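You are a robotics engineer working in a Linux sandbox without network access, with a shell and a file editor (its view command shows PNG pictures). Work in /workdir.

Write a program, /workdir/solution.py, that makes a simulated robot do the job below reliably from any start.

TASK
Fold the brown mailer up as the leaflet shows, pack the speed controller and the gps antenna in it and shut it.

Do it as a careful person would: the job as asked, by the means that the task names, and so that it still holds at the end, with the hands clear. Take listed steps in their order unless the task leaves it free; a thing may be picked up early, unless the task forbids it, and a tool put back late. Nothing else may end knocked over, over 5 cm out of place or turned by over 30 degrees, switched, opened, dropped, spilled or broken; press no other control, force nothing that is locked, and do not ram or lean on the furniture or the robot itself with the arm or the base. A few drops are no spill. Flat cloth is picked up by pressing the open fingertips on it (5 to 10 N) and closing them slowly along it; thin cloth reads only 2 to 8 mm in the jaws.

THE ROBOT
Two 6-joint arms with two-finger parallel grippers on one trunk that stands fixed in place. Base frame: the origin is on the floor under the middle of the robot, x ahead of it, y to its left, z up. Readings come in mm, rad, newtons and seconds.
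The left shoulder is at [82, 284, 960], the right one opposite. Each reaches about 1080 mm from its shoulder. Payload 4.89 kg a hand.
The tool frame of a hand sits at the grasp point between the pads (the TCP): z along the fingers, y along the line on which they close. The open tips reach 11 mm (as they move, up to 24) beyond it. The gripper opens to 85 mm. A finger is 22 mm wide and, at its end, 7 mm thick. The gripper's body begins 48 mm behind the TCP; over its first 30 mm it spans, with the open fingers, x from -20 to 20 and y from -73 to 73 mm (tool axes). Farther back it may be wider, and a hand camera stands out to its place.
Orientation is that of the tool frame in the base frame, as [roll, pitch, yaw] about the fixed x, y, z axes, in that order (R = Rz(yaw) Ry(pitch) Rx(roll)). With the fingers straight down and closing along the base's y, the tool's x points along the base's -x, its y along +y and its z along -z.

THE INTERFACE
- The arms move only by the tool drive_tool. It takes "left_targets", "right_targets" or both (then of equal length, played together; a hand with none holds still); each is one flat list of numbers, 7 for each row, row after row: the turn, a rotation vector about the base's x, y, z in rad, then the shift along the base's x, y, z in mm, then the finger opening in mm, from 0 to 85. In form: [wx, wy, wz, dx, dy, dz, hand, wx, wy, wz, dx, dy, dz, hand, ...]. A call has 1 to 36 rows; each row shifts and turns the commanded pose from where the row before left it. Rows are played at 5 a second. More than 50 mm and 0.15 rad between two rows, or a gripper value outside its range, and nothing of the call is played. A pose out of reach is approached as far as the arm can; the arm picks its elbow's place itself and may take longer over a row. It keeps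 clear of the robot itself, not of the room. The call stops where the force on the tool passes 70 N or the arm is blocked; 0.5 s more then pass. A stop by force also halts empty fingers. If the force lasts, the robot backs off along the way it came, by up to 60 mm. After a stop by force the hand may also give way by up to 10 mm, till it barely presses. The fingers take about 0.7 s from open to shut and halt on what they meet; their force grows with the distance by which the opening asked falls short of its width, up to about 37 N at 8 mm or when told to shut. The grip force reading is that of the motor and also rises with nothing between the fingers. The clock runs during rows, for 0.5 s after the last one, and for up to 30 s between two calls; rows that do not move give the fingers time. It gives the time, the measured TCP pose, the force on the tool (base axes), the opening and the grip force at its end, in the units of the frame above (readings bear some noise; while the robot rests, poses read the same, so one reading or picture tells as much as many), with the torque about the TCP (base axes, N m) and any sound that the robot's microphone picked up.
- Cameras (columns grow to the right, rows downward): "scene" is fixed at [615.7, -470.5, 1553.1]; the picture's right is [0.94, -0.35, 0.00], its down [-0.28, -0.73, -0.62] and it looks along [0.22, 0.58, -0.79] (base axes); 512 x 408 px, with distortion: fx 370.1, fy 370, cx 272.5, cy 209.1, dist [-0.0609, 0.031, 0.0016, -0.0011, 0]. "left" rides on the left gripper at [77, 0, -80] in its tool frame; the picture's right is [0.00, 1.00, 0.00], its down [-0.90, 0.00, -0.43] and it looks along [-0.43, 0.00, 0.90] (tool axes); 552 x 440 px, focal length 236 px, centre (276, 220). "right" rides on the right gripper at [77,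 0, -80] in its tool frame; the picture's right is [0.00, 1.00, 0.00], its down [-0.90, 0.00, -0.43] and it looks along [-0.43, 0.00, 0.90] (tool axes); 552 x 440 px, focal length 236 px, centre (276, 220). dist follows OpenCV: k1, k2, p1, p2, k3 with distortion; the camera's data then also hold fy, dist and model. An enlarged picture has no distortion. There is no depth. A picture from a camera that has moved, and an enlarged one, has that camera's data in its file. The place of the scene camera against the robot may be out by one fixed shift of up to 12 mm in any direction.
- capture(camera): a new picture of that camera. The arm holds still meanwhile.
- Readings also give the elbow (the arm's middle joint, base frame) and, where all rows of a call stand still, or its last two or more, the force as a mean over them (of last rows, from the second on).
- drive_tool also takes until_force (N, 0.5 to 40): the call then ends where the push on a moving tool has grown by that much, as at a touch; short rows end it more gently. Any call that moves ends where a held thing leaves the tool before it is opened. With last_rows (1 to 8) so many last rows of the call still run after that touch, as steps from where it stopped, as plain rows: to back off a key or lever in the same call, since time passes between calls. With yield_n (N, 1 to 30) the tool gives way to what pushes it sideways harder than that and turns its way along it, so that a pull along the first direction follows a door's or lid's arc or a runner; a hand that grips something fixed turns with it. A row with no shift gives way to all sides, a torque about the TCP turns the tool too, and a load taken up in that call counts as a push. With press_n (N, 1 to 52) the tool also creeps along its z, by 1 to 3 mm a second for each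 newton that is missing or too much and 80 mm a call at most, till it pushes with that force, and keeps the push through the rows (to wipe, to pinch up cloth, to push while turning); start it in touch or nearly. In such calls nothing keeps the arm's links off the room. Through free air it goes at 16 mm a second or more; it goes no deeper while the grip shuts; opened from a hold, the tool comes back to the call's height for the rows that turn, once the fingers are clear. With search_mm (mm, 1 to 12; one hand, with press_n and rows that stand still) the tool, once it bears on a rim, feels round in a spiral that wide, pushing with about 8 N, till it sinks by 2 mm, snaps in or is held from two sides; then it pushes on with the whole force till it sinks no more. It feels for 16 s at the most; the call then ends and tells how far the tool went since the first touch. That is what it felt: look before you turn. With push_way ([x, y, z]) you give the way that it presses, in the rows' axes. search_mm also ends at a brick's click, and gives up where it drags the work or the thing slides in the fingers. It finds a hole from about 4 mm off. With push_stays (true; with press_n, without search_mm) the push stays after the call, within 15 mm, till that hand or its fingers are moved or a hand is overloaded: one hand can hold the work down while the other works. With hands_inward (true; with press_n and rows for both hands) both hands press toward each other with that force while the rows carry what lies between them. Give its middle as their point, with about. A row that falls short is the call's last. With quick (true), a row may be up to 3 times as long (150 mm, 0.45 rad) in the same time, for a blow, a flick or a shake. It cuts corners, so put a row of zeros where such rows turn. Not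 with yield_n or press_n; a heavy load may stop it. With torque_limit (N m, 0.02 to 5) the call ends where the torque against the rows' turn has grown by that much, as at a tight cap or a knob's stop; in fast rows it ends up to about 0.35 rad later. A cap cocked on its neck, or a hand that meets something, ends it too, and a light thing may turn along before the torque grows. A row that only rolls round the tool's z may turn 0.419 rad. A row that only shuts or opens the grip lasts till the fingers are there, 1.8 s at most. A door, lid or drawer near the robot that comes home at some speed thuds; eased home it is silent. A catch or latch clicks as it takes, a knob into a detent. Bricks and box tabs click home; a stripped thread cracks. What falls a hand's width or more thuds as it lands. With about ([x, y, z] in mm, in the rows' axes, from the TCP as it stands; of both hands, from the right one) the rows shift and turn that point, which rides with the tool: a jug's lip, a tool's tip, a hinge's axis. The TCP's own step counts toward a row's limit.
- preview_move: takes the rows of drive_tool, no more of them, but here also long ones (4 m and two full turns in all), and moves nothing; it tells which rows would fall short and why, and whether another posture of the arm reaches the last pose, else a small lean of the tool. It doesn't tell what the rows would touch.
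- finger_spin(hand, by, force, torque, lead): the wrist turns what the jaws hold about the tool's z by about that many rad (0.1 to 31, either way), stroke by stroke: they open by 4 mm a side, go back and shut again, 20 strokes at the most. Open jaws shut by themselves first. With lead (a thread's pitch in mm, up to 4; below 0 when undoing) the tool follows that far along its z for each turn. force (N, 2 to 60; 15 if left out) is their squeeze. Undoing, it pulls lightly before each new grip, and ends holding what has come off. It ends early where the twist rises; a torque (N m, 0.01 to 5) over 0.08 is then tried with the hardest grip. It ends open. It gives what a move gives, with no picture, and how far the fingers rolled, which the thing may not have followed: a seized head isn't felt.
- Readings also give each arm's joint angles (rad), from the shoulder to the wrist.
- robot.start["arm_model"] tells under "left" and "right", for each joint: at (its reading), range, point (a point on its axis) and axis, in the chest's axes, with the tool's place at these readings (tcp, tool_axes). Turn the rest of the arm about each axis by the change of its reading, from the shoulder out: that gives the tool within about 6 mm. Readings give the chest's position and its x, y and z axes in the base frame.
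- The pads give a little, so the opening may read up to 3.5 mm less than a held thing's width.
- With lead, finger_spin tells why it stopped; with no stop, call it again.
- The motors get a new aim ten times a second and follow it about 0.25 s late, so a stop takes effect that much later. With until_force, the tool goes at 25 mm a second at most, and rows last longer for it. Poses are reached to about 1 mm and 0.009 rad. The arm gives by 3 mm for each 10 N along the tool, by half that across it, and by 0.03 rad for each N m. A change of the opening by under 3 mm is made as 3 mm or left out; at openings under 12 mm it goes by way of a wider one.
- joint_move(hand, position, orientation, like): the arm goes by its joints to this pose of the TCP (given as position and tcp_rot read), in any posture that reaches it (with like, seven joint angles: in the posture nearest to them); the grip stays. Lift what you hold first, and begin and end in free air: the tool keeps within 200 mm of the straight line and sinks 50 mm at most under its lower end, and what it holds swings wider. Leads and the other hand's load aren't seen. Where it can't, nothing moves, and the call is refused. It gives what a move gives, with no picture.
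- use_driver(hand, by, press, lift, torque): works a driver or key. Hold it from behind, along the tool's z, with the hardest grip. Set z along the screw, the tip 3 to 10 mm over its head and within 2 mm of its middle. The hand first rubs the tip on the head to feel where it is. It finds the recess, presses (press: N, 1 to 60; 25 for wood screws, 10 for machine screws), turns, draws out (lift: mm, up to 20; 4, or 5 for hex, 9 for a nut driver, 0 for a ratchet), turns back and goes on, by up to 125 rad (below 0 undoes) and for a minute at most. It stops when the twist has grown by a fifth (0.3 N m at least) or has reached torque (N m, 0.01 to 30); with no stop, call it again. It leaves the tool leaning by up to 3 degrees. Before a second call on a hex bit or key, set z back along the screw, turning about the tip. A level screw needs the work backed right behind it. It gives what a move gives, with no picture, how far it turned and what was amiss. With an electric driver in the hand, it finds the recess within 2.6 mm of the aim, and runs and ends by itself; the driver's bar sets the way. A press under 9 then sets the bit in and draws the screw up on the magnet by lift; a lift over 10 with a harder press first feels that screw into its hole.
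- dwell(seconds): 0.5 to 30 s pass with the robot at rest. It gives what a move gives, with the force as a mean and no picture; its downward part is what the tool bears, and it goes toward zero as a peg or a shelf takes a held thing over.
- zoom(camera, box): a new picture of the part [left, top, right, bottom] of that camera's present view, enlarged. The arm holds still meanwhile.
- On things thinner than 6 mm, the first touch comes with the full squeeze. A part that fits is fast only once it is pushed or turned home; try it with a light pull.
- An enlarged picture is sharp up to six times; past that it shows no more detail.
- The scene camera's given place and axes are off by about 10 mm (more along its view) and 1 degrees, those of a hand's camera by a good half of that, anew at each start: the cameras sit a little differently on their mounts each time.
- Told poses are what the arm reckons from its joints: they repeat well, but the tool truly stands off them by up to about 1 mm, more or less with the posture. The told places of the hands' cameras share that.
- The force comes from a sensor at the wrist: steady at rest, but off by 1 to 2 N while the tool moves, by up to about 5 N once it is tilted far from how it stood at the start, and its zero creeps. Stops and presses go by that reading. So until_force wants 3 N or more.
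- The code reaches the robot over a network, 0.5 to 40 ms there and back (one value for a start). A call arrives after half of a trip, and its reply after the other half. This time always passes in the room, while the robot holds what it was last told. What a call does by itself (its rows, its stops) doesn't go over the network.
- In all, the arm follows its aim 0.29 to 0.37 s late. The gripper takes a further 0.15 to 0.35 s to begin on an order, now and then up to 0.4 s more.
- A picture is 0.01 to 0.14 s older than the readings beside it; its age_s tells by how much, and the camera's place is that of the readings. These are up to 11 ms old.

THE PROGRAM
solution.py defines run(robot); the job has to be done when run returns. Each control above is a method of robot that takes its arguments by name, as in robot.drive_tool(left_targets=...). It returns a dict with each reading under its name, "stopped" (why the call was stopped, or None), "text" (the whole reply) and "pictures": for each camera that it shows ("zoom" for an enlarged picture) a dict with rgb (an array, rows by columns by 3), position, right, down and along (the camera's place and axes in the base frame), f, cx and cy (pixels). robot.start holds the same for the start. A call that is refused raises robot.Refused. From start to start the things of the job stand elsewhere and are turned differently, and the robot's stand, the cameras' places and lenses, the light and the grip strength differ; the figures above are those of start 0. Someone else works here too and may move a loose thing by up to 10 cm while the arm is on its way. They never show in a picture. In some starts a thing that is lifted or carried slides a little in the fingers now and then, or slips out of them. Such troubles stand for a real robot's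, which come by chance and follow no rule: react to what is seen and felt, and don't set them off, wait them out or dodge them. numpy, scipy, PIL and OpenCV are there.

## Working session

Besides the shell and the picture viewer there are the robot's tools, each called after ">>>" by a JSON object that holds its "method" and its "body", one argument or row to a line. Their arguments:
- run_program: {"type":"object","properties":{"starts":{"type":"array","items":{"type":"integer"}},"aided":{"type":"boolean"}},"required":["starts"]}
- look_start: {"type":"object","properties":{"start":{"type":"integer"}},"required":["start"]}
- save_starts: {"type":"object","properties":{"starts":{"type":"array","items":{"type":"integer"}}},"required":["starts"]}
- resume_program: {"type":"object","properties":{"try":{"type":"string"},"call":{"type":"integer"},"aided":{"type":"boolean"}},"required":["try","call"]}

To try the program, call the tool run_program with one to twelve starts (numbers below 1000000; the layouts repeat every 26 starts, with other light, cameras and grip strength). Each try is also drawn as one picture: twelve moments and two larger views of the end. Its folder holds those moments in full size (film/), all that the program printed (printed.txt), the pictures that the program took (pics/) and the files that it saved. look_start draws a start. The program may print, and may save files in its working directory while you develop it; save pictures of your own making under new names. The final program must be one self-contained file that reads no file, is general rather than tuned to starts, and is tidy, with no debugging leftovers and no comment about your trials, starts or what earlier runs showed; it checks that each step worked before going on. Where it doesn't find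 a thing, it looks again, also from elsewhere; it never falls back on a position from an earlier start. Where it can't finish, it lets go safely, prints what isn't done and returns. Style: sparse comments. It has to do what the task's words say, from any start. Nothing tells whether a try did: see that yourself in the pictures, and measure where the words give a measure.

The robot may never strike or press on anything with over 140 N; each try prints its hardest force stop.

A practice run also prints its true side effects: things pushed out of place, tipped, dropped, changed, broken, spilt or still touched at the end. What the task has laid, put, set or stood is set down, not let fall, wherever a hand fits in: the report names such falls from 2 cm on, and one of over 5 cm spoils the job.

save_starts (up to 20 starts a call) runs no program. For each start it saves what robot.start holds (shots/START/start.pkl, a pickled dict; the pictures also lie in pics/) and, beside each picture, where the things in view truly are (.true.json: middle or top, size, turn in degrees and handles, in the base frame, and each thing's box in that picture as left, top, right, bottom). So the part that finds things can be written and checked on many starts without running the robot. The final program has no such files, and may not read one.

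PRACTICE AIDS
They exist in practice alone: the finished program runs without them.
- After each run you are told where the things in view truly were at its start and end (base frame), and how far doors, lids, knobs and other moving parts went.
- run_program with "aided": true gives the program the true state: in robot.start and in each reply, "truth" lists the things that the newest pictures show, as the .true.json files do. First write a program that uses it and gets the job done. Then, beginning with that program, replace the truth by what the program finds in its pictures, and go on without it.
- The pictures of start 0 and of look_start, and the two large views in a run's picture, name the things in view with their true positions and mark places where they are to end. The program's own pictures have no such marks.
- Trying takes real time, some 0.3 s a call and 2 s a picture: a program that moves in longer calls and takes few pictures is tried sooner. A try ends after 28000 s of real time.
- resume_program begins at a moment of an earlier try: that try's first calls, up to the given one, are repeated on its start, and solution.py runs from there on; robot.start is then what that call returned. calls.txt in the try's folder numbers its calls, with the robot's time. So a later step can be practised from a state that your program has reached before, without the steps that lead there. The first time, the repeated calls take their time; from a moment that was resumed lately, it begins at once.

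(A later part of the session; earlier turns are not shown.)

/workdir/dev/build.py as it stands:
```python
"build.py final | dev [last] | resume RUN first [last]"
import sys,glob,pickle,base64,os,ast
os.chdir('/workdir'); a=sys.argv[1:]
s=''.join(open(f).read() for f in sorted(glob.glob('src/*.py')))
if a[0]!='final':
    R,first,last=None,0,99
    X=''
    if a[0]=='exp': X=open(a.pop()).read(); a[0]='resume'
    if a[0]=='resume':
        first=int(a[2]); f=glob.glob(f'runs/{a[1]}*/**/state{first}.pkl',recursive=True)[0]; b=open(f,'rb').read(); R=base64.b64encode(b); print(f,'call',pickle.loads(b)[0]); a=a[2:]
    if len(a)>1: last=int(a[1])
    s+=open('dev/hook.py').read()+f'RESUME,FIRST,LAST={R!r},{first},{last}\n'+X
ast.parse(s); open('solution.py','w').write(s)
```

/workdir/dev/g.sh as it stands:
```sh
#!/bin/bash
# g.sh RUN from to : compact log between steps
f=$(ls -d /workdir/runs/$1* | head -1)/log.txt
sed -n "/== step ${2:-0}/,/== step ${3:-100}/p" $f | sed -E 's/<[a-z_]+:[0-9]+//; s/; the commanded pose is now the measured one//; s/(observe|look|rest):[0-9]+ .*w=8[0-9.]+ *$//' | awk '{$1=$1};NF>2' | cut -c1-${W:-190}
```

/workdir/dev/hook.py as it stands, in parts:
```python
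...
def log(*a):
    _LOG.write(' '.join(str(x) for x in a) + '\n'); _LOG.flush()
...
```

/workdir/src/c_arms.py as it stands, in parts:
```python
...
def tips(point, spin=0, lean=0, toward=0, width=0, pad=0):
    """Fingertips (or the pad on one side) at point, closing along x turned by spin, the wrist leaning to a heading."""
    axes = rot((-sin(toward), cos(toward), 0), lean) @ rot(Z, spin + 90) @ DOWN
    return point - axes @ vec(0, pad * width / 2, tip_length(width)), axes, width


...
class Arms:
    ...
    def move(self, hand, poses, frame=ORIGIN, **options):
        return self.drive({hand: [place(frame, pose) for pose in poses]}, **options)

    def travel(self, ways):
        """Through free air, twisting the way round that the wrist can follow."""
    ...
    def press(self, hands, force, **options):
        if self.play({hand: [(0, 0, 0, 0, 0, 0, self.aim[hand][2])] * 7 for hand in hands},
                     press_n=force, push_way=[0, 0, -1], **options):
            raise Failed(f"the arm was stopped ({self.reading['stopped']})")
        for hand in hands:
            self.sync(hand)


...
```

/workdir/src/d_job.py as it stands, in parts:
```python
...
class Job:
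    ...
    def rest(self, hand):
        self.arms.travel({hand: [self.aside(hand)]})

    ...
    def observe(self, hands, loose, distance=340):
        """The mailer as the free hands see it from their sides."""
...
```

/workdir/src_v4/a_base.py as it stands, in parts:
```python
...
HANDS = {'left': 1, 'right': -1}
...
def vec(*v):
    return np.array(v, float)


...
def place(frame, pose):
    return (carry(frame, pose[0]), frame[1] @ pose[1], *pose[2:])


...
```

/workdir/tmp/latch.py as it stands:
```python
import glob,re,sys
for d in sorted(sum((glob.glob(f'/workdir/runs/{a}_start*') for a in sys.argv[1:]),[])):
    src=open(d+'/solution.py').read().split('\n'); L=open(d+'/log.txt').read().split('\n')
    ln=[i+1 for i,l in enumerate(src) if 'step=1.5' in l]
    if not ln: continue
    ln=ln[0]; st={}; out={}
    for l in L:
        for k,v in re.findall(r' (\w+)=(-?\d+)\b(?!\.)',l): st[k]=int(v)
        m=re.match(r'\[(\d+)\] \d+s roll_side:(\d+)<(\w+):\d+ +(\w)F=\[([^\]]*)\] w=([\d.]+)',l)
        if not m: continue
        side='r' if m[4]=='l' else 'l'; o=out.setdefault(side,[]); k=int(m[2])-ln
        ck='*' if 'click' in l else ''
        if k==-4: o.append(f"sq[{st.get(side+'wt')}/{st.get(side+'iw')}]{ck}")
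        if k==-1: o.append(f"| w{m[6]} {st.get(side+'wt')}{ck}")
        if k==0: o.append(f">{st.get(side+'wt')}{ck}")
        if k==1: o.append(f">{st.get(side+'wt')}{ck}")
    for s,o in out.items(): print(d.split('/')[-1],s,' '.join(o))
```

>>> {"method": "run_program", "body": {
  "starts": [19,21,22,25,1,3,6,12],
  "aided": true
}}

```text
start 19: the program ran to its end; ended at 429 s after 201 calls; force stops 0; side effects: none; picture: runs/054_start19/film.png
truly, at the start (base frame, mm): brown mailer middle [796.0, 93.0, 741.0], turned -137.0 degrees; speed controller middle [833.0, 398.0, 748.0], turned 149.0 degrees; brown mailer inside top [799.0, 90.0, 743.0], turned -137.0 degrees; gps antenna middle [774.0, -212.0, 748.0], turned -74.0 degrees; brown mailer right inner wall middle [665.0, -28.0, 741.0], turned to -0.0 degrees (shut 90.0, open 0.0); brown mailer left front ear middle [817.0, 221.0, 741.0], turned to -0.0 degrees (shut 90.0, open 0.0); brown mailer right wall top middle [689.0, -6.0, 741.0], turned to -0.0 degrees (shut 90.0, open 0.0); brown mailer front wall middle [741.0, 152.0, 741.0], turned to 0.0 degrees (shut 90.0, open 0.0); brown mailer right back ear middle [775.0, -35.0, 741.0], turned to 0.0 degrees (shut 90.0, open 0.0); brown mailer right outer wall middle [713.0, 16.0, 741.0], turned to -0.0 degrees (shut 90.0, open 0.0); brown mailer right lid wing middle [836.0, -89.0, 741.0], turned to 0.0 degrees (shut 90.0, open 0.0); brown mailer right front ear middle [667.0, 82.0, 741.0], turned to -0.0 degrees (shut 90.0, open 0.0); brown mailer left outer wall middle [879.0, 170.0, 741.0], turned to -0.0 degrees (shut 90.0, open 0.0); brown mailer left wall top middle [903.0, 192.0, 741.0], turned to -0.0 degrees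 (shut 90.0, open 0.0); brown mailer left inner wall middle [926.0, 214.0, 741.0], turned to -0.0 degrees (shut 90.0, open 0.0)
truly, at the end (base frame, mm): brown mailer middle [711.0, -1.0, 741.0], turned 92.0 degrees; brown mailer lid middle [711.0, -1.0, 798.0], turned to 91.5 degrees (shut 90.0, open 0.0); brown mailer right wall top middle [708.0, 79.0, 801.0], turned to 83.0 degrees (shut 90.0, open 0.0); brown mailer left wall top middle [715.0, -82.0, 801.0], turned to 82.0 degrees (shut 90.0, open 0.0); brown mailer front wall middle [763.0, 1.0, 771.0], turned to 89.3 degrees (shut 90.0, open 0.0); brown mailer tuck flap middle [760.0, 0.0, 770.0], turned to 88.1 degrees (shut 90.0, open 0.0); brown mailer right lid wing middle [708.0, 71.0, 777.0], turned to 89.0 degrees (shut 90.0, open 0.0); brown mailer left lid wing middle [713.0, -74.0, 777.0], turned to 89.0 degrees (shut 90.0, open 0.0); brown mailer right inner wall middle [709.0, 75.0, 773.0], turned to 96.3 degrees (shut 90.0, open 0.0); brown mailer left inner wall middle [714.0, -78.0, 773.0], turned to 97.2 degrees (shut 90.0, open 0.0); brown mailer back wall middle [661.0, -3.0, 771.0], turned to 91.2 degrees (shut 90.0, open 0.0); brown mailer right outer wall middle [708.0, 82.0, 771.0], turned to 89.6 degrees (shut 90.0, open 0.0); brown mailer left outer wall middle [715.0, -85.0, 771.0], turned to 89.6 degrees (shut 90.0, open 0.0); leaflet middle [1167.0, -47.0, 873.0], turned -96.0 degrees
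truly, parts that move: brown mailer right inner wall turns from 90 (shut) to 0 (open) degrees: -0 at the start, -0 to 107.1 on the way, 96.3 at the end; brown mailer left front ear turns from 90 (shut) to 0 (open) degrees: -0 at the start, -0 to 90 on the way, 89.4 at the end; brown mailer right wall top turns from 90 (shut) to 0 (open) degrees: -0 at the start, -0 to 99.1 on the way, 83 at the end; brown mailer front wall turns from 90 (shut) to 0 (open) degrees: 0 at the start, -0.7 to 117.5 on the way, 89.3 at the end; brown mailer right back ear turns from 90 (shut) to 0 (open) degrees: 0 at the start, 0 to 90 on the way, 89.5 at the end; brown mailer right outer wall turns from 90 (shut) to 0 (open) degrees: -0 at the start, -1.5 to 90.4 on the way, 89.6 at the end; brown mailer right lid wing turns from 90 (shut) to 0 (open) degrees: 0 at the start, -0.1 to 89.1 on the way, 89 at the end; brown mailer right front ear turns from 90 (shut) to 0 (open) degrees: -0 at the start, -0 to 90 on the way, 89.4 at the end
The mailer is packed and shut.

start 21: the program ran to its end; ended at 483 s after 229 calls; force stops 0; side effects: none; picture: runs/054_start21/film.png
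truly, at the start (base frame, mm): brown mailer middle [763.0, -111.0, 741.0], turned -99.0 degrees; speed controller middle [878.0, 175.0, 748.0], turned -142.0 degrees; brown mailer inside top [767.0, -112.0, 743.0], turned -99.0 degrees; gps antenna middle [714.0, -391.0, 748.0], turned 34.0 degrees
truly, at the end (base frame, mm): brown mailer middle [709.0, -1.0, 741.0], turned 91.0 degrees; brown mailer lid middle [709.0, -1.0, 798.0], turned to 91.3 degrees (shut 90.0, open 0.0); brown mailer left wall top middle [711.0, -81.0, 801.0], turned to 83.3 degrees (shut 90.0, open 0.0); brown mailer right wall top middle [707.0, 80.0, 801.0], turned to 82.4 degrees (shut 90.0, open 0.0); brown mailer front wall middle [761.0, 1.0, 771.0], turned to 89.1 degrees (shut 90.0, open 0.0); brown mailer tuck flap middle [758.0, 1.0, 770.0], turned to 88.2 degrees (shut 90.0, open 0.0); brown mailer left lid wing middle [710.0, -73.0, 777.0], turned to 89.0 degrees (shut 90.0, open 0.0); brown mailer right lid wing middle [706.0, 72.0, 777.0], turned to 89.0 degrees (shut 90.0, open 0.0); brown mailer left inner wall middle [711.0, -77.0, 773.0], turned to 96.0 degrees (shut 90.0, open 0.0); brown mailer right inner wall middle [707.0, 76.0, 773.0], turned to 96.9 degrees (shut 90.0, open 0.0); brown mailer back wall middle [658.0, -2.0, 771.0], turned to 91.3 degrees (shut 90.0, open 0.0); brown mailer left outer wall middle [711.0, -84.0, 771.0], turned to 89.6 degrees (shut 90.0, open 0.0); brown mailer right outer wall middle [707.0, 83.0, 771.0], turned to 89.6 degrees (shut 90.0, open 0.0); leaflet middle [1177.0, 5.0, 873.0], turned -84.0 degrees
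truly, parts that move: brown mailer right inner wall turns from 90 (shut) to 0 (open) degrees: -0 at the start, -0 to 110.8 on the way, 96.9 at the end; brown mailer right wall top turns from 90 (shut) to 0 (open) degrees: -0 at the start, -0.1 to 99.2 on the way, 82.4 at the end; brown mailer right outer wall turns from 90 (shut) to 0 (open) degrees: -0 at the start, -1.8 to 90.4 on the way, 89.6 at the end; brown mailer right back ear turns from 90 (shut) to 0 (open) degrees: 0 at the start, 0 to 90 on the way, 89.5 at the end; brown mailer right front ear turns from 90 (shut) to 0 (open) degrees: -0 at the start, -0 to 90 on the way, 89.4 at the end; brown mailer right lid wing turns from 90 (shut) to 0 (open) degrees: 0 at the start, 0 to 89.1 on the way, 89 at the end; brown mailer back wall turns from 90 (shut) to 0 (open) degrees: -0 at the start, -0.1 to 122.4 on the way, 91.3 at the end; brown mailer front wall turns from 90 (shut) to 0 (open) degrees: 0 at the start, -0.2 to 118.4 on the way, 89.1 at the end
The mailer is packed and shut.

start 22: the program ran to its end; ended at 435 s after 203 calls; force stops 0; side effects: none; picture: runs/054_start22/film.png
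truly, at the start (base frame, mm): brown mailer middle [777.0, -52.0, 741.0], turned -56.0 degrees; speed controller middle [801.0, 381.0, 748.0], turned -39.0 degrees; brown mailer inside top [781.0, -50.0, 743.0], turned -56.0 degrees; gps antenna middle [764.0, -341.0, 748.0], turned 39.0 degrees; brown mailer left inner wall middle [678.0, 95.0, 741.0], turned to -0.0 degrees (shut 90.0, open 0.0); brown mailer right front ear middle [769.0, -182.0, 741.0], turned to -0.0 degrees (shut 90.0, open 0.0); brown mailer left wall top middle [696.0, 69.0, 741.0], turned to -0.0 degrees (shut 90.0, open 0.0); brown mailer left lid wing middle [858.0, 115.0, 741.0], turned to 0.0 degrees (shut 90.0, open 0.0); brown mailer left back ear middle [786.0, 77.0, 741.0], turned to 0.0 degrees (shut 90.0, open 0.0); brown mailer left outer wall middle [714.0, 41.0, 741.0], turned to -0.0 degrees (shut 90.0, open 0.0); brown mailer right inner wall middle [877.0, -200.0, 741.0], turned to -0.0 degrees (shut 90.0, open 0.0); brown mailer right wall top middle [859.0, -173.0, 741.0], turned to -0.0 degrees (shut 90.0, open 0.0); brown mailer right outer wall middle [841.0, -146.0, 741.0], turned to -0.0 degrees (shut 90.0, open 0.0); brown mailer front wall middle [711.0, -97.0, 741.0], turned to 0.0 degrees (shut 90.0, open 0.0); brown mailer left front ear middle [654.0, -12.0, 741.0], turned to -0.0 degrees (shut 90.0, open 0.0); brown mailer lid middle [910.0, 38.0, 741.0], turned to -0.0 degrees (shut 90.0, open 0.0)
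truly, at the end (base frame, mm): brown mailer middle [710.0, -1.0, 741.0], turned 93.0 degrees; brown mailer lid middle [710.0, -1.0, 798.0], turned to 91.3 degrees (shut 90.0, open 0.0); brown mailer left wall top middle [714.0, -81.0, 801.0], turned to 83.6 degrees (shut 90.0, open 0.0); brown mailer right wall top middle [705.0, 79.0, 801.0], turned to 82.8 degrees (shut 90.0, open 0.0); brown mailer front wall middle [762.0, 2.0, 771.0], turned to 89.1 degrees (shut 90.0, open 0.0); brown mailer tuck flap middle [759.0, 1.0, 770.0], turned to 88.3 degrees (shut 90.0, open 0.0); brown mailer left lid wing middle [713.0, -74.0, 777.0], turned to 89.0 degrees (shut 90.0, open 0.0); brown mailer right lid wing middle [705.0, 71.0, 777.0], turned to 89.2 degrees (shut 90.0, open 0.0); brown mailer left inner wall middle [714.0, -78.0, 773.0], turned to 95.6 degrees (shut 90.0, open 0.0); brown mailer right inner wall middle [706.0, 75.0, 773.0], turned to 96.4 degrees (shut 90.0, open 0.0); brown mailer back wall middle [659.0, -4.0, 771.0], turned to 91.3 degrees (shut 90.0, open 0.0); brown mailer left outer wall middle [714.0, -85.0, 771.0], turned to 89.6 degrees (shut 90.0, open 0.0); brown mailer right outer wall middle [705.0, 82.0, 771.0], turned to 89.6 degrees (shut 90.0, open 0.0); leaflet middle [1177.0, -84.0, 873.0], turned -92.0 degrees
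truly, parts that move: brown mailer left inner wall turns from 90 (shut) to 0 (open) degrees: -0 at the start, -0 to 110.9 on the way, 95.6 at the end; brown mailer right front ear turns from 90 (shut) to 0 (open) degrees: -0 at the start, -0 to 90 on the way, 89.4 at the end; brown mailer left wall top turns from 90 (shut) to 0 (open) degrees: -0 at the start, -0.1 to 99.1 on the way, 83.6 at the end; brown mailer left lid wing turns from 90 (shut) to 0 (open) degrees: 0 at the start, -1.3 to 89 on the way, 89 at the end; brown mailer left back ear turns from 90 (shut) to 0 (open) degrees: 0 at the start, 0 to 90 on the way, 89.5 at the end; brown mailer left outer wall turns from 90 (shut) to 0 (open) degrees: -0 at the start, -0.5 to 90.4 on the way, 89.6 at the end; brown mailer right inner wall turns from 90 (shut) to 0 (open) degrees: -0 at the start, -0 to 104.7 on the way, 96.4 at the end; brown mailer right wall top turns from 90 (shut) to 0 (open) degrees: -0 at the start, -0.2 to 99.3 on the way, 82.8 at the end
The mailer is packed and shut.

start 25: the program ran to its end; ended at 443 s after 201 calls; force stops 0; side effects: none; picture: runs/054_start25/film.png
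truly, at the start (base frame, mm): brown mailer middle [732.0, 51.0, 741.0], turned -123.0 degrees; speed controller middle [942.0, 331.0, 748.0], turned -79.0 degrees; brown mailer inside top [736.0, 49.0, 743.0], turned -123.0 degrees; gps antenna middle [732.0, -201.0, 748.0], turned -53.0 degrees; brown mailer right inner wall middle [634.0, -97.0, 741.0], turned to -0.0 degrees (shut 90.0, open 0.0); brown mailer right wall top middle [652.0, -70.0, 741.0], turned to -0.0 degrees (shut 90.0, open 0.0); brown mailer right outer wall middle [670.0, -43.0, 741.0], turned to -0.0 degrees (shut 90.0, open 0.0); brown mailer right front ear middle [609.0, 10.0, 741.0], turned to -0.0 degrees (shut 90.0, open 0.0); brown mailer right back ear middle [742.0, -78.0, 741.0], turned to 0.0 degrees (shut 90.0, open 0.0); brown mailer right lid wing middle [815.0, -115.0, 741.0], turned to 0.0 degrees (shut 90.0, open 0.0); brown mailer front wall middle [665.0, 96.0, 741.0], turned to 0.0 degrees (shut 90.0, open 0.0); brown mailer back wall middle [800.0, 6.0, 741.0], turned to -0.0 degrees (shut 90.0, open 0.0); brown mailer lid middle [866.0, -37.0, 741.0], turned to -0.0 degrees (shut 90.0, open 0.0)
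truly, at the end (base frame, mm): brown mailer middle [712.0, -1.0, 741.0], turned 92.0 degrees; brown mailer lid middle [711.0, -1.0, 798.0], turned to 91.3 degrees (shut 90.0, open 0.0); brown mailer left wall top middle [714.0, -81.0, 801.0], turned to 83.0 degrees (shut 90.0, open 0.0); brown mailer right wall top middle [709.0, 79.0, 801.0], turned to 82.6 degrees (shut 90.0, open 0.0); brown mailer front wall middle [763.0, 1.0, 771.0], turned to 89.1 degrees (shut 90.0, open 0.0); brown mailer tuck flap middle [760.0, 1.0, 770.0], turned to 88.2 degrees (shut 90.0, open 0.0); brown mailer left lid wing middle [713.0, -73.0, 777.0], turned to 89.0 degrees (shut 90.0, open 0.0); brown mailer right lid wing middle [708.0, 71.0, 777.0], turned to 89.0 degrees (shut 90.0, open 0.0); brown mailer left inner wall middle [714.0, -77.0, 773.0], turned to 96.2 degrees (shut 90.0, open 0.0); brown mailer right inner wall middle [709.0, 76.0, 773.0], turned to 96.7 degrees (shut 90.0, open 0.0); brown mailer back wall middle [661.0, -2.0, 771.0], turned to 91.3 degrees (shut 90.0, open 0.0); brown mailer left outer wall middle [714.0, -84.0, 771.0], turned to 89.6 degrees (shut 90.0, open 0.0); brown mailer right outer wall middle [709.0, 83.0, 771.0], turned to 89.6 degrees (shut 90.0, open 0.0); leaflet middle [1139.0, 187.0, 873.0], turned -96.0 degrees
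truly, parts that move: brown mailer right inner wall turns from 90 (shut) to 0 (open) degrees: -0 at the start, -0 to 109.8 on the way, 96.7 at the end; brown mailer right wall top turns from 90 (shut) to 0 (open) degrees: -0 at the start, -0 to 99 on the way, 82.6 at the end; brown mailer right outer wall turns from 90 (shut) to 0 (open) degrees: -0 at the start, -1.5 to 90.4 on the way, 89.6 at the end; brown mailer right front ear turns from 90 (shut) to 0 (open) degrees: -0 at the start, -0 to 90 on the way, 89.4 at the end; brown mailer right back ear turns from 90 (shut) to 0 (open) degrees: 0 at the start, 0 to 90 on the way, 89.5 at the end; brown mailer right lid wing turns from 90 (shut) to 0 (open) degrees: 0 at the start, -0.1 to 89.1 on the way, 89 at the end; brown mailer front wall turns from 90 (shut) to 0 (open) degrees: 0 at the start, -0.9 to 117.7 on the way, 89.1 at the end; brown mailer back wall turns from 90 (shut) to 0 (open) degrees: -0 at the start, -0 to 122.8 on the way, 91.3 at the end
The mailer is packed and shut.

start 1: the program ran to its end; ended at 457 s after 210 calls; force stops 0; side effects: none; picture: runs/054_start1/film.png
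truly, at the start (base frame, mm): brown mailer middle [773.0, -46.0, 741.0], turned -58.0 degrees; speed controller middle [778.0, 363.0, 748.0], turned -129.0 degrees; brown mailer inside top [776.0, -44.0, 743.0], turned -58.0 degrees; gps antenna middle [669.0, -384.0, 748.0], turned -72.0 degrees; brown mailer left inner wall middle [679.0, 106.0, 741.0], turned to -0.0 degrees (shut 90.0, open 0.0); brown mailer left wall top middle [696.0, 78.0, 741.0], turned to -0.0 degrees (shut 90.0, open 0.0); brown mailer left back ear middle [787.0, 83.0, 741.0], turned to 0.0 degrees (shut 90.0, open 0.0); brown mailer left outer wall middle [713.0, 50.0, 741.0], turned to -0.0 degrees (shut 90.0, open 0.0); brown mailer left lid wing middle [860.0, 118.0, 741.0], turned to 0.0 degrees (shut 90.0, open 0.0); brown mailer right front ear middle [759.0, -175.0, 741.0], turned to -0.0 degrees (shut 90.0, open 0.0); brown mailer left front ear middle [651.0, 0.0, 741.0], turned to -0.0 degrees (shut 90.0, open 0.0); brown mailer front wall middle [704.0, -88.0, 741.0], turned to 0.0 degrees (shut 90.0, open 0.0); brown mailer back wall middle [842.0, -3.0, 741.0], turned to -0.0 degrees (shut 90.0, open 0.0); brown mailer lid middle [909.0, 39.0, 741.0], turned to -0.0 degrees (shut 90.0, open 0.0); brown mailer right wall top middle [849.0, -170.0, 741.0], turned to -0.0 degrees (shut 90.0, open 0.0); brown mailer right inner wall middle [866.0, -197.0, 741.0], turned to -0.0 degrees (shut 90.0, open 0.0)
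truly, at the end (base frame, mm): brown mailer middle [707.0, -1.0, 741.0], turned 91.0 degrees; brown mailer lid middle [707.0, -1.0, 798.0], turned to 91.4 degrees (shut 90.0, open 0.0); brown mailer left wall top middle [709.0, -81.0, 801.0], turned to 83.6 degrees (shut 90.0, open 0.0); brown mailer right wall top middle [705.0, 79.0, 801.0], turned to 82.7 degrees (shut 90.0, open 0.0); brown mailer front wall middle [759.0, 0.0, 771.0], turned to 89.1 degrees (shut 90.0, open 0.0); brown mailer tuck flap middle [756.0, 0.0, 770.0], turned to 88.2 degrees (shut 90.0, open 0.0); brown mailer left lid wing middle [708.0, -73.0, 777.0], turned to 89.0 degrees (shut 90.0, open 0.0); brown mailer right lid wing middle [704.0, 72.0, 777.0], turned to 89.0 degrees (shut 90.0, open 0.0); brown mailer left inner wall middle [709.0, -77.0, 773.0], turned to 95.7 degrees (shut 90.0, open 0.0); brown mailer right inner wall middle [705.0, 76.0, 773.0], turned to 96.5 degrees (shut 90.0, open 0.0); brown mailer back wall middle [656.0, -2.0, 771.0], turned to 91.3 degrees (shut 90.0, open 0.0); brown mailer left outer wall middle [709.0, -84.0, 771.0], turned to 89.6 degrees (shut 90.0, open 0.0); brown mailer right outer wall middle [705.0, 83.0, 771.0], turned to 89.6 degrees (shut 90.0, open 0.0); leaflet middle [1124.0, 21.0, 873.0], turned -98.0 degrees
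truly, parts that move: brown mailer left inner wall turns from 90 (shut) to 0 (open) degrees: -0 at the start, -0 to 100.7 on the way, 95.7 at the end; brown mailer left wall top turns from 90 (shut) to 0 (open) degrees: -0 at the start, -0.1 to 99.2 on the way, 83.6 at the end; brown mailer left back ear turns from 90 (shut) to 0 (open) degrees: 0 at the start, 0 to 89.8 on the way, 89.5 at the end; brown mailer left outer wall turns from 90 (shut) to 0 (open) degrees: -0 at the start, -0.6 to 90.4 on the way, 89.6 at the end; brown mailer left lid wing turns from 90 (shut) to 0 (open) degrees: 0 at the start, -1.4 to 89 on the way, 89 at the end; brown mailer right front ear turns from 90 (shut) to 0 (open) degrees: -0 at the start, -0 to 90 on the way, 89.4 at the end; brown mailer left front ear turns from 90 (shut) to 0 (open) degrees: -0 at the start, -0 to 89.9 on the way, 89.4 at the end; brown mailer front wall turns from 90 (shut) to 0 (open) degrees: 0 at the start, -0.6 to 118.1 on the way, 89.1 at the end
The mailer is packed and shut.

start 3: the program ran to its end; ended at 491 s after 227 calls; force stops 0; side effects: none; picture: runs/054_start3/film.png
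truly, at the start (base frame, mm): brown mailer middle [855.0, -100.0, 741.0], turned 129.0 degrees; speed controller middle [726.0, 316.0, 748.0], turned 126.0 degrees; brown mailer inside top [852.0, -103.0, 743.0], turned 129.0 degrees; gps antenna middle [861.0, -317.0, 748.0], turned -125.0 degrees; brown mailer tuck flap middle [672.0, -249.0, 741.0], turned to -0.0 degrees (shut 90.0, open 0.0); brown mailer lid middle [730.0, -201.0, 741.0], turned to -0.0 degrees (shut 90.0, open 0.0); brown mailer right lid wing middle [671.0, -129.0, 741.0], turned to 0.0 degrees (shut 90.0, open 0.0); brown mailer left lid wing middle [789.0, -274.0, 741.0], turned to 0.0 degrees (shut 90.0, open 0.0); brown mailer right inner wall middle [743.0, 38.0, 741.0], turned to -0.0 degrees (shut 90.0, open 0.0); brown mailer back wall middle [792.0, -151.0, 741.0], turned to -0.0 degrees (shut 90.0, open 0.0); brown mailer right wall top middle [763.0, 13.0, 741.0], turned to -0.0 degrees (shut 90.0, open 0.0); brown mailer right back ear middle [729.0, -71.0, 741.0], turned to 0.0 degrees (shut 90.0, open 0.0); brown mailer left back ear middle [858.0, -230.0, 741.0], turned to 0.0 degrees (shut 90.0, open 0.0); brown mailer right outer wall middle [784.0, -13.0, 741.0], turned to -0.0 degrees (shut 90.0, open 0.0)
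truly, at the end (base frame, mm): brown mailer middle [712.0, 0.0, 741.0], turned 91.0 degrees; brown mailer lid middle [712.0, 0.0, 798.0], turned to 91.4 degrees (shut 90.0, open 0.0); brown mailer left wall top middle [714.0, -80.0, 801.0], turned to 83.1 degrees (shut 90.0, open 0.0); brown mailer right wall top middle [711.0, 80.0, 801.0], turned to 83.2 degrees (shut 90.0, open 0.0); brown mailer front wall middle [764.0, 1.0, 771.0], turned to 89.2 degrees (shut 90.0, open 0.0); brown mailer tuck flap middle [761.0, 1.0, 770.0], turned to 88.1 degrees (shut 90.0, open 0.0); brown mailer left lid wing middle [712.0, -73.0, 777.0], turned to 89.0 degrees (shut 90.0, open 0.0); brown mailer right lid wing middle [710.0, 72.0, 777.0], turned to 89.8 degrees (shut 90.0, open 0.0); brown mailer left inner wall middle [714.0, -77.0, 773.0], turned to 96.1 degrees (shut 90.0, open 0.0); brown mailer right inner wall middle [711.0, 76.0, 773.0], turned to 96.1 degrees (shut 90.0, open 0.0); brown mailer back wall middle [661.0, -1.0, 771.0], turned to 91.2 degrees (shut 90.0, open 0.0); brown mailer left outer wall middle [714.0, -84.0, 771.0], turned to 89.6 degrees (shut 90.0, open 0.0); brown mailer right outer wall middle [711.0, 83.0, 771.0], turned to 89.6 degrees (shut 90.0, open 0.0); leaflet middle [1138.0, -154.0, 873.0], turned -94.0 degrees
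truly, parts that move: brown mailer tuck flap turns from 90 (shut) to 0 (open) degrees: -0 at the start, -0 to 88.1 on the way, 88.1 at the end; brown mailer lid turns from 90 (shut) to 0 (open) degrees: -0 at the start, -1.4 to 91.4 on the way, 91.4 at the end; brown mailer right lid wing turns from 90 (shut) to 0 (open) degrees: 0 at the start, -0.1 to 89.9 on the way, 89.8 at the end; brown mailer left lid wing turns from 90 (shut) to 0 (open) degrees: 0 at the start, -1.3 to 89 on the way, 89 at the end; brown mailer right inner wall turns from 90 (shut) to 0 (open) degrees: -0 at the start, -0 to 102.7 on the way, 96.1 at the end; brown mailer back wall turns from 90 (shut) to 0 (open) degrees: -0 at the start, -0.1 to 121.9 on the way, 91.2 at the end; brown mailer right wall top turns from 90 (shut) to 0 (open) degrees: -0 at the start, -0.1 to 99.1 on the way, 83.2 at the end; brown mailer right back ear turns from 90 (shut) to 0 (open) degrees: 0 at the start, 0 to 90 on the way, 89.5 at the end
The mailer is packed and shut.

start 6: the program ran to its end; ended at 470 s after 225 calls; force stops 0; side effects: none; picture: runs/054_start6/film.png
truly, at the start (base frame, mm): brown mailer middle [798.0, -4.0, 741.0], turned -120.0 degrees; speed controller middle [688.0, 303.0, 748.0], turned 98.0 degrees; brown mailer inside top [802.0, -6.0, 743.0], turned -120.0 degrees; gps antenna middle [781.0, -263.0, 748.0], turned 76.0 degrees; brown mailer right inner wall middle [710.0, -159.0, 741.0], turned to -0.0 degrees (shut 90.0, open 0.0); brown mailer right wall top middle [726.0, -131.0, 741.0], turned to -0.0 degrees (shut 90.0, open 0.0); brown mailer right outer wall middle [742.0, -102.0, 741.0], turned to -0.0 degrees (shut 90.0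, open 0.0); brown mailer right back ear middle [817.0, -132.0, 741.0], turned to 0.0 degrees (shut 90.0, open 0.0); brown mailer left front ear middle [780.0, 124.0, 741.0], turned to -0.0 degrees (shut 90.0, open 0.0); brown mailer right front ear middle [678.0, -54.0, 741.0], turned to -0.0 degrees (shut 90.0, open 0.0); brown mailer right lid wing middle [892.0, -165.0, 741.0], turned to 0.0 degrees (shut 90.0, open 0.0); brown mailer left inner wall middle [886.0, 150.0, 741.0], turned to -0.0 degrees (shut 90.0, open 0.0); brown mailer left wall top middle [871.0, 123.0, 741.0], turned to -0.0 degrees (shut 90.0, open 0.0); brown mailer front wall middle [728.0, 36.0, 741.0], turned to 0.0 degrees (shut 90.0, open 0.0); brown mailer left outer wall middle [854.0, 94.0, 741.0], turned to -0.0 degrees (shut 90.0, open 0.0); brown mailer back wall middle [869.0, -44.0, 741.0], turned to -0.0 degrees (shut 90.0, open 0.0)
truly, at the end (base frame, mm): brown mailer middle [715.0, 0.0, 741.0], turned 93.0 degrees; brown mailer lid middle [715.0, 0.0, 798.0], turned to 91.4 degrees (shut 90.0, open 0.0); brown mailer right wall top middle [711.0, 81.0, 801.0], turned to 83.1 degrees (shut 90.0, open 0.0); brown mailer left wall top middle [720.0, -80.0, 801.0], turned to 83.3 degrees (shut 90.0, open 0.0); brown mailer front wall middle [767.0, 3.0, 771.0], turned to 89.2 degrees (shut 90.0, open 0.0); brown mailer tuck flap middle [764.0, 3.0, 770.0], turned to 88.2 degrees (shut 90.0, open 0.0); brown mailer right lid wing middle [710.0, 73.0, 777.0], turned to 89.0 degrees (shut 90.0, open 0.0); brown mailer left lid wing middle [718.0, -72.0, 777.0], turned to 89.0 degrees (shut 90.0, open 0.0); brown mailer right inner wall middle [711.0, 77.0, 773.0], turned to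 96.2 degrees (shut 90.0, open 0.0); brown mailer left inner wall middle [719.0, -76.0, 773.0], turned to 96.0 degrees (shut 90.0, open 0.0); brown mailer back wall middle [664.0, -2.0, 771.0], turned to 91.2 degrees (shut 90.0, open 0.0); brown mailer right outer wall middle [710.0, 84.0, 771.0], turned to 89.6 degrees (shut 90.0, open 0.0); brown mailer left outer wall middle [720.0, -83.0, 771.0], turned to 89.6 degrees (shut 90.0, open 0.0); leaflet middle [1115.0, 79.0, 873.0], turned -76.0 degrees
truly, parts that move: brown mailer right inner wall turns from 90 (shut) to 0 (open) degrees: -0 at the start, -0 to 110.6 on the way, 96.2 at the end; brown mailer right wall top turns from 90 (shut) to 0 (open) degrees: -0 at the start, -0 to 99.1 on the way, 83.1 at the end; brown mailer right outer wall turns from 90 (shut) to 0 (open) degrees: -0 at the start, -1.8 to 90.4 on the way, 89.6 at the end; brown mailer right back ear turns from 90 (shut) to 0 (open) degrees: 0 at the start, -0.1 to 90 on the way, 89.5 at the end; brown mailer left front ear turns from 90 (shut) to 0 (open) degrees: -0 at the start, -0 to 90 on the way, 89.4 at the end; brown mailer right front ear turns from 90 (shut) to 0 (open) degrees: -0 at the start, -0 to 90 on the way, 89.4 at the end; brown mailer right lid wing turns from 90 (shut) to 0 (open) degrees: 0 at the start, -0.1 to 89.1 on the way, 89 at the end; brown mailer left inner wall turns from 90 (shut) to 0 (open) degrees: -0 at the start, -0 to 101.5 on the way, 96 at the end
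The mailer is packed and shut.

start 12: the program ran to its end; ended at 507 s after 227 calls; force stops 0; side effects: none; picture: runs/054_start12/film.png
truly, at the start (base frame, mm): brown mailer middle [800.0, -31.0, 741.0], turned 4.0 degrees; speed controller middle [934.0, 227.0, 748.0], turned 133.0 degrees; brown mailer inside top [799.0, -27.0, 743.0], turned 4.0 degrees; gps antenna middle [888.0, -234.0, 748.0], turned -145.0 degrees; brown mailer left front ear middle [703.0, -118.0, 741.0], turned to -0.0 degrees (shut 90.0, open 0.0); brown mailer front wall middle [806.0, -111.0, 741.0], turned to 0.0 degrees (shut 90.0, open 0.0); brown mailer left lid wing middle [694.0, 122.0, 741.0], turned to 0.0 degrees (shut 90.0, open 0.0); brown mailer left inner wall middle [622.0, -44.0, 741.0], turned to -0.0 degrees (shut 90.0, open 0.0); brown mailer left wall top middle [654.0, -42.0, 741.0], turned to -0.0 degrees (shut 90.0, open 0.0); brown mailer left outer wall middle [687.0, -39.0, 741.0], turned to -0.0 degrees (shut 90.0, open 0.0); brown mailer left back ear middle [691.0, 41.0, 741.0], turned to 0.0 degrees (shut 90.0, open 0.0); brown mailer tuck flap middle [782.0, 205.0, 741.0], turned to -0.0 degrees (shut 90.0, open 0.0); brown mailer lid middle [787.0, 129.0, 741.0], turned to -0.0 degrees (shut 90.0, open 0.0); brown mailer right front ear middle [908.0, -102.0, 741.0], turned to -0.0 degrees (shut 90.0, open 0.0); brown mailer back wall middle [793.0, 50.0, 741.0], turned to -0.0 degrees (shut 90.0, open 0.0)
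truly, at the end (base frame, mm): brown mailer middle [716.0, -3.0, 741.0], turned 92.0 degrees; brown mailer lid middle [716.0, -3.0, 798.0], turned to 91.3 degrees (shut 90.0, open 0.0); brown mailer right wall top middle [714.0, 78.0, 801.0], turned to 82.8 degrees (shut 90.0, open 0.0); brown mailer left wall top middle [719.0, -83.0, 801.0], turned to 83.8 degrees (shut 90.0, open 0.0); brown mailer front wall middle [768.0, -1.0, 771.0], turned to 89.2 degrees (shut 90.0, open 0.0); brown mailer tuck flap middle [765.0, -1.0, 770.0], turned to 88.3 degrees (shut 90.0, open 0.0); brown mailer right lid wing middle [713.0, 70.0, 777.0], turned to 89.0 degrees (shut 90.0, open 0.0); brown mailer left lid wing middle [718.0, -75.0, 777.0], turned to 89.0 degrees (shut 90.0, open 0.0); brown mailer right inner wall middle [714.0, 74.0, 773.0], turned to 96.5 degrees (shut 90.0, open 0.0); brown mailer left inner wall middle [719.0, -79.0, 773.0], turned to 95.4 degrees (shut 90.0, open 0.0); brown mailer back wall middle [665.0, -4.0, 771.0], turned to 91.1 degrees (shut 90.0, open 0.0); brown mailer right outer wall middle [713.0, 81.0, 771.0], turned to 89.6 degrees (shut 90.0, open 0.0); brown mailer left outer wall middle [719.0, -86.0, 771.0], turned to 89.6 degrees (shut 90.0, open 0.0); leaflet middle [1153.0, 83.0, 873.0], turned -86.0 degrees
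truly, parts that move: brown mailer left front ear turns from 90 (shut) to 0 (open) degrees: -0 at the start, -0 to 90 on the way, 89.4 at the end; brown mailer front wall turns from 90 (shut) to 0 (open) degrees: 0 at the start, -0.2 to 118.3 on the way, 89.2 at the end; brown mailer left lid wing turns from 90 (shut) to 0 (open) degrees: 0 at the start, -1.3 to 89 on the way, 89 at the end; brown mailer left inner wall turns from 90 (shut) to 0 (open) degrees: -0 at the start, -0 to 99.7 on the way, 95.4 at the end; brown mailer left wall top turns from 90 (shut) to 0 (open) degrees: -0 at the start, -0.1 to 99.2 on the way, 83.8 at the end; brown mailer left outer wall turns from 90 (shut) to 0 (open) degrees: -0 at the start, -0.4 to 90.4 on the way, 89.6 at the end; brown mailer left back ear turns from 90 (shut) to 0 (open) degrees: 0 at the start, 0 to 90 on the way, 89.5 at the end; brown mailer tuck flap turns from 90 (shut) to 0 (open) degrees: -0 at the start, -0 to 88.3 on the way, 88.3 at the end
The mailer is packed and shut.
```

```bash
cd /workdir && python3 dev/sum.py 054; python3 tmp/latch.py 054
```

```text
054_start1 drags 3 scoops 1 back 2 ears 4 latch 2 picks 3 sets 3 sweeps 3 shuts 0 F 21 press_tabs_home:1014 [] []
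054_start3 drags 4 scoops 1 back 2 ears 4 latch 2 picks 4 sets 3 sweeps 3 shuts 0 F 22 press_tabs_home:1014 [] []
054_start6 drags 1 scoops 1 back 2 ears 4 latch 3 picks 5 sets 4 sweeps 3 shuts 0 F 20 press_tabs_home:1014 [] []
054_start12 drags 3 scoops 1 back 2 ears 4 latch 3 picks 4 sets 4 sweeps 3 shuts 0 F 21 press_tabs_home:1014 [] []
054_start19 drags 1 scoops 1 back 2 ears 4 latch 3 picks 3 sets 3 sweeps 3 shuts 0 F 20 press_tabs_home:1014 [] []
054_start21 drags 2 scoops 1 back 2 ears 4 latch 3 picks 4 sets 4 sweeps 3 shuts 0 F 20 press_tabs_home:1014 [] []
054_start22 drags 2 scoops 1 back 2 ears 4 latch 2 picks 3 sets 3 sweeps 3 shuts 0 F 20 press_tabs_home:1014 ['shut@200=0.72'] []
054_start25 drags 1 scoops 1 back 2 ears 4 latch 3 picks 3 sets 3 sweeps 3 shuts 0 F 21 press_tabs_home:1014 [] []
054_start1 r sq[71/104] | w14.0 78 >80* >80
054_start1 l sq[78/101] | w11.2 78 >82* >82
054_start12 r sq[72/102] | w11.5 70 >70 >70 | w10.2 76 >83* >83
054_start12 l sq[73/100] | w11.2 80* >80 >80
054_start19 r sq[70/107] | w11.1 79 >79* >79
054_start19 l sq[71/104] | w11.6 71 >71 >71 | w10.8 78 >80* >80
054_start21 r sq[72/102] | w11.7 72 >72 >69 | w10.4 76 >81* >81
054_start21 l sq[73/100] | w11.2 80 >82* >82
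054_start22 r sq[70/105] | w10.8 79* >79 >81
054_start22 l sq[69/111] | w11.5 80 >80* >81
054_start25 r sq[72/100] | w12.4 70 >70 >70 | w10.4 76 >80* >80
054_start25 l sq[78/101] | w11.2 78 >81* >81
054_start3 r sq[71/103] | w10.8 78 >78* >81
054_start3 l sq[79/100] | w11.2 79 >81* >81
054_start6 r sq[73/101] | w11.7 70 >70 >70 | w10.5 76 >83* >83
054_start6 l sq[78/102] | w10.9 80 >80* >80
```

```bash
cd /workdir && cp -r src src_v5; grep -h "press_tabs_home" runs/054_start{1,3,22}/log.txt | grep -v SEE | cut -c1-170; W=200 dev/g.sh 054_start6 0 2 | grep -v "SEE.*survey" | head -70
```

```text
[121] 287s observe:694<press_tabs_home:1009  lF=[ 0 -1  1] w=85.2 rF=[-1 -1  0] w=85.2 
[124] 293s press_tabs_home:1012<fold_right_side:1005  lF=[0 0 1] w=0.0 rF=[-1  0 -1] w=0.0 
[125] 294s press_tabs_home:1013<fold_right_side:1005  lF=[0 1 1] w=0.0 rF=[-1  0  0] w=0.0 
[126] 296s press_tabs_home:1014<fold_right_side:1005  lF=[-4  0 21] w=0.0 rF=[-5 -1 19] w=0.0 M(711 0 741 y92 t0) rwt=82 riw=97 liw=96
[127] 297s press_tabs_home:1015<fold_right_side:1005  lF=[0 0 1] w=0.0 rF=[-1 -1 -1] w=0.0 
[128] 316s observe:694<press_tabs_home:1009  lF=[1 1 0] w=84.9 rF=[-2  1  0] w=84.9 
[131] 322s press_tabs_home:1012<fold_right_side:1005  lF=[1 2 1] w=0.0 rF=[-1  0  0] w=0.0 
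[132] 323s press_tabs_home:1013<fold_right_side:1005  lF=[1 1 2] w=0.0 rF=[-1  0 -1] w=0.0 
[133] 325s press_tabs_home:1014<fold_right_side:1005  lF=[-5  1 21] w=0.0 rF=[-5  0 19] w=0.0 M(713 0 741 y92 t0) rwt=83 riw=97 lwt=83
[134] 326s press_tabs_home:1015<fold_right_side:1005  lF=[1 1 0] w=0.0 rF=[-2  0  0] w=0.0 
[114] 270s observe:694<press_tabs_home:1009  lF=[0 1 0] w=85.2 rF=[ 0 -1 -1] w=85.2 
[117] 276s press_tabs_home:1012<fold_right_side:1005  lF=[0 1 0] w=0.0 rF=[-1  0  0] w=0.0 
[118] 277s press_tabs_home:1013<fold_right_side:1005  lF=[0 1 0] w=0.0 rF=[-1 -1  0] w=0.0 
[119] 279s press_tabs_home:1014<fold_right_side:1005  lF=[-3  2 20] w=0.0 rF=[-5 -1 19] w=0.0 M(713 0 741 y92 t0) lwt=83 liw=96
[120] 280s press_tabs_home:1015<fold_right_side:1005  lF=[0 1 0] w=0.0 rF=[-1  0  0] w=0.0 
== step 0 find the mailer after call 0 edge None
[1] 3s survey:659 lF=[0 0 0] w=85.0 rF=[0 0 0] w=85.0 M(798 -4 741 y-120 t0) spe[688, 303, 748] gps[781, -263, 748]
[4] 6s survey:664 rF=[0 0 1] w=85.0
[5] 11s survey:667 lF=[0 0 0] w=85.0
[7] 14s survey:667 lF=[0 0 0] w=85.0
[9] 17s survey:667 lF=[ 0 0 -1] w=85.0
[11] 20s survey:668 lF=[0 0 0] w=85.0
[12] 26s survey:667 rF=[0 0 0] w=85.0
[14] 30s survey:667 rF=[ 0 -1 1] w=85.0
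[16] 33s survey:667 rF=[0 0 1] w=85.0
[18] 36s survey:668 rF=[1 0 0] w=85.0
== step 1 fold the front wall after call 18 edge 582.2788802257668
[19] 40s pick:745 lF=[0 0 0] w=65.9
ITEM[20] {'spe': array([-0.3, -1. ])}
[21] 40s pick:753 lF=[0 0 0] w=65.9
[22] 44s pick:754 lF=[0 0 0] w=65.9
[23] 45s pick:755 lF=[ 0 -1 1] w=37.8
[24] 46s pick:757 lF=[ 0 0 -1] w=37.8 spe[688, 303, 768]
[25] 49s clear_way:796 lF=[ 0 0 -1] w=37.8 spe[666, 340, 768]
[26] 51s set_down:767 lF=[0 0 0] w=37.8 spe[666, 340, 748] !! TOUCH
[27] 52s set_down:770 lF=[0 0 0] w=58.1
[28] 53s set_down:772 lF=[0 0 0] w=58.1
[29] 57s find_item:717 lF=[0 0 0] w=83.1
ITEM[30] {'spe': array([ 0.2, -0.3])}
[31] 60s pick:745 rF=[-1 0 1] w=79.2
ITEM[32] {'gps': array([-0.4, 0.5])}
[33] 61s pick:753 rF=[0 0 1] w=79.2
[34] 65s pick:754 rF=[-1 0 1] w=79.2 gps[874, -284, 748]
[35] 66s pick:755 rF=[0 0 1] w=40.2
[36] 68s pick:760 rF=[0 0 1] w=80.0
[37] 69s pick:761 rF=[0 0 0] w=80.0
[38] 71s pick:745 rF=[0 0 1] w=80.0
ITEM[39] {'gps': array([-0.4, 1.1])}
[40] 72s pick:748 rF=[0 0 0] w=80.0
[41] 74s pick:745 rF=[0 0 1] w=80.0
ITEM[42] {'gps': array([-0.2, 0.1])}
[43] 75s pick:753 rF=[-1 0 1] w=80.0
[44] 79s pick:754 rF=[0 0 1] w=80.0
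[45] 80s pick:755 rF=[0 0 1] w=51.9
[46] 81s pick:757 rF=[ 0 -1 0] w=51.9 gps[874, -283, 767]
[47] 83s clear_way:796 rF=[0 0 0] w=51.9 gps[668, -420, 768]
[48] 85s set_down:767 rF=[0 0 0] w=51.9 gps[668, -420, 748] !! TOUCH
[49] 86s set_down:770 rF=[0 0 0] w=72.5
[50] 87s set_down:772 rF=[0 0 0] w=72.5
[51] 90s find_item:717 rF=[1 0 0] w=83.1
ITEM[52] {'gps': array([ 0.9, -0.3])}
[53] 97s drag:828 lF=[-1 0 0] w=0.0 rF=[0 1 1] w=0.0
[54] 99s drag:829 lF=[-3 0 10] w=0.0 rF=[-1 0 10] w=0.0
[55] 104s drag:831 lF=[ 2 4 10] w=0.0 rF=[-4 -2 10] w=0.0 M(643 -93 741 y-88 t0)
[56] 106s drag:833 lF=[-1 0 -1] w=0.0 rF=[0 0 1] w=0.0 M(642 -93 742 y-88 t0)
[57] 112s find_blank:679 lF=[-1 0 0] w=85.0 rF=[0 0 0] w=85.0
SEE[59] find_blank:683 2 645.0 -94.2 y-87.4 a=0.92 err [ 3. -1.2 0.6]
[61] 120s raise_front:887 rF=[ 1 -1 1] w=30.4
[62] 123s raise_front:888 lF=[-1 0 0] w=0.0
[63] 125s raise_front:889 lF=[-5 2 15] w=0.0 M(642 -93 741 y-88 t0)
SEE[64] raise_front:890 1 644.3 -95.0 y-87.6 a=0.93 err [ 2.3 -2. 0.4]
[65] 129s raise_front:893 rF=[-2 0 0] w=5.9 M(646 -93 741 y-87 t0) FW=32
[66] 130s raise_front:894 rF=[ 0 -2 2] w=3.1 FW=34
[67] 132s raise_front:895 lF=[-1 0 0] w=0.0 M(646 -93 742 y-87 t0)
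[68] 134s rest:645 lF=[0 0 0] w=84.6 M(646 -93 741 y-87 t0)
[69] 137s bring:865 rF=[-1 0 5] w=2.7 M(644 -94 742 y-87 t0) FW=90
[70] 142s bring:865 rF=[-1 -1 8] w=3.1 M(717 -97 742 y45 t0)
[71] 144s bring:865 rF=[-2 -3 9] w=3.1 M(772 -22 742 y90 t0)
[72] 146s observe:694 lF=[-2 1 0] w=84.6 M(773 -21 742 y90 t0)
SEE[73] observe:696 1 771.6 -23.0 y90.3 a=0.96 {'front': 88} err [-1.4 -2. 0.3]
== step 2 fold the back wall after call 73 edge 582.2788802257668
```

View /workdir/runs/054_start6/film.png

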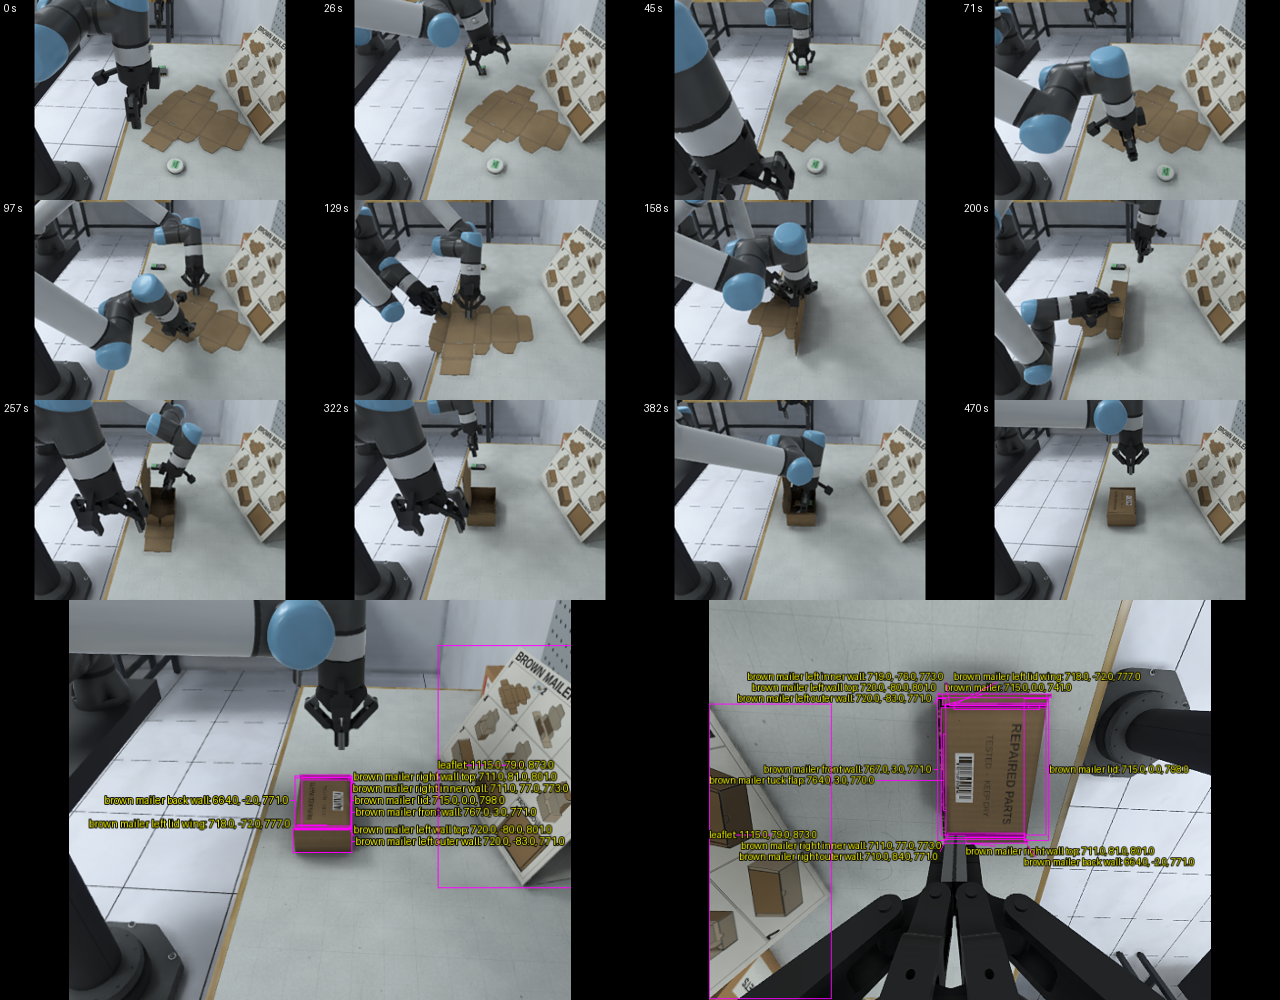

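```bash
cd /workdir && cat > dev/x6.py <<'E'
def experiment(job):
    arms=job.arms
    job.mailer=job.observe(HANDS,{'lid':6})
    def st(): log('      ',{k:SPY.T[k]['now'] for k in ('right wall top','right inner wall','right outer wall','left wall top','left inner wall') if k in SPY.T})
    st()
    for hand,s,lean,x,F in (('left',1,0,74,12),('left',1,-10,76,20),('right',-1,-4,70,20),('right',-1,-10,76,35)):
        way=[place(job.mailer.frame,tips(vec(s*x_,-8,z),90,lean,90-90*s)) for x_,z in ((120,150),(x,95),(x,70))]
        arms.travel({hand:way[:2]}); arms.move(hand,way[2:]); arms.press([hand],F); st()
        arms.move(hand,way[1::-1]); st(); job.rest(hand)
    job.observe(HANDS,{'lid':6}); st()
E
python3 dev/build.py exp 054_start6 5 dev/x6.py
```

```text
runs/054_start6/state5.pkl call 140
```

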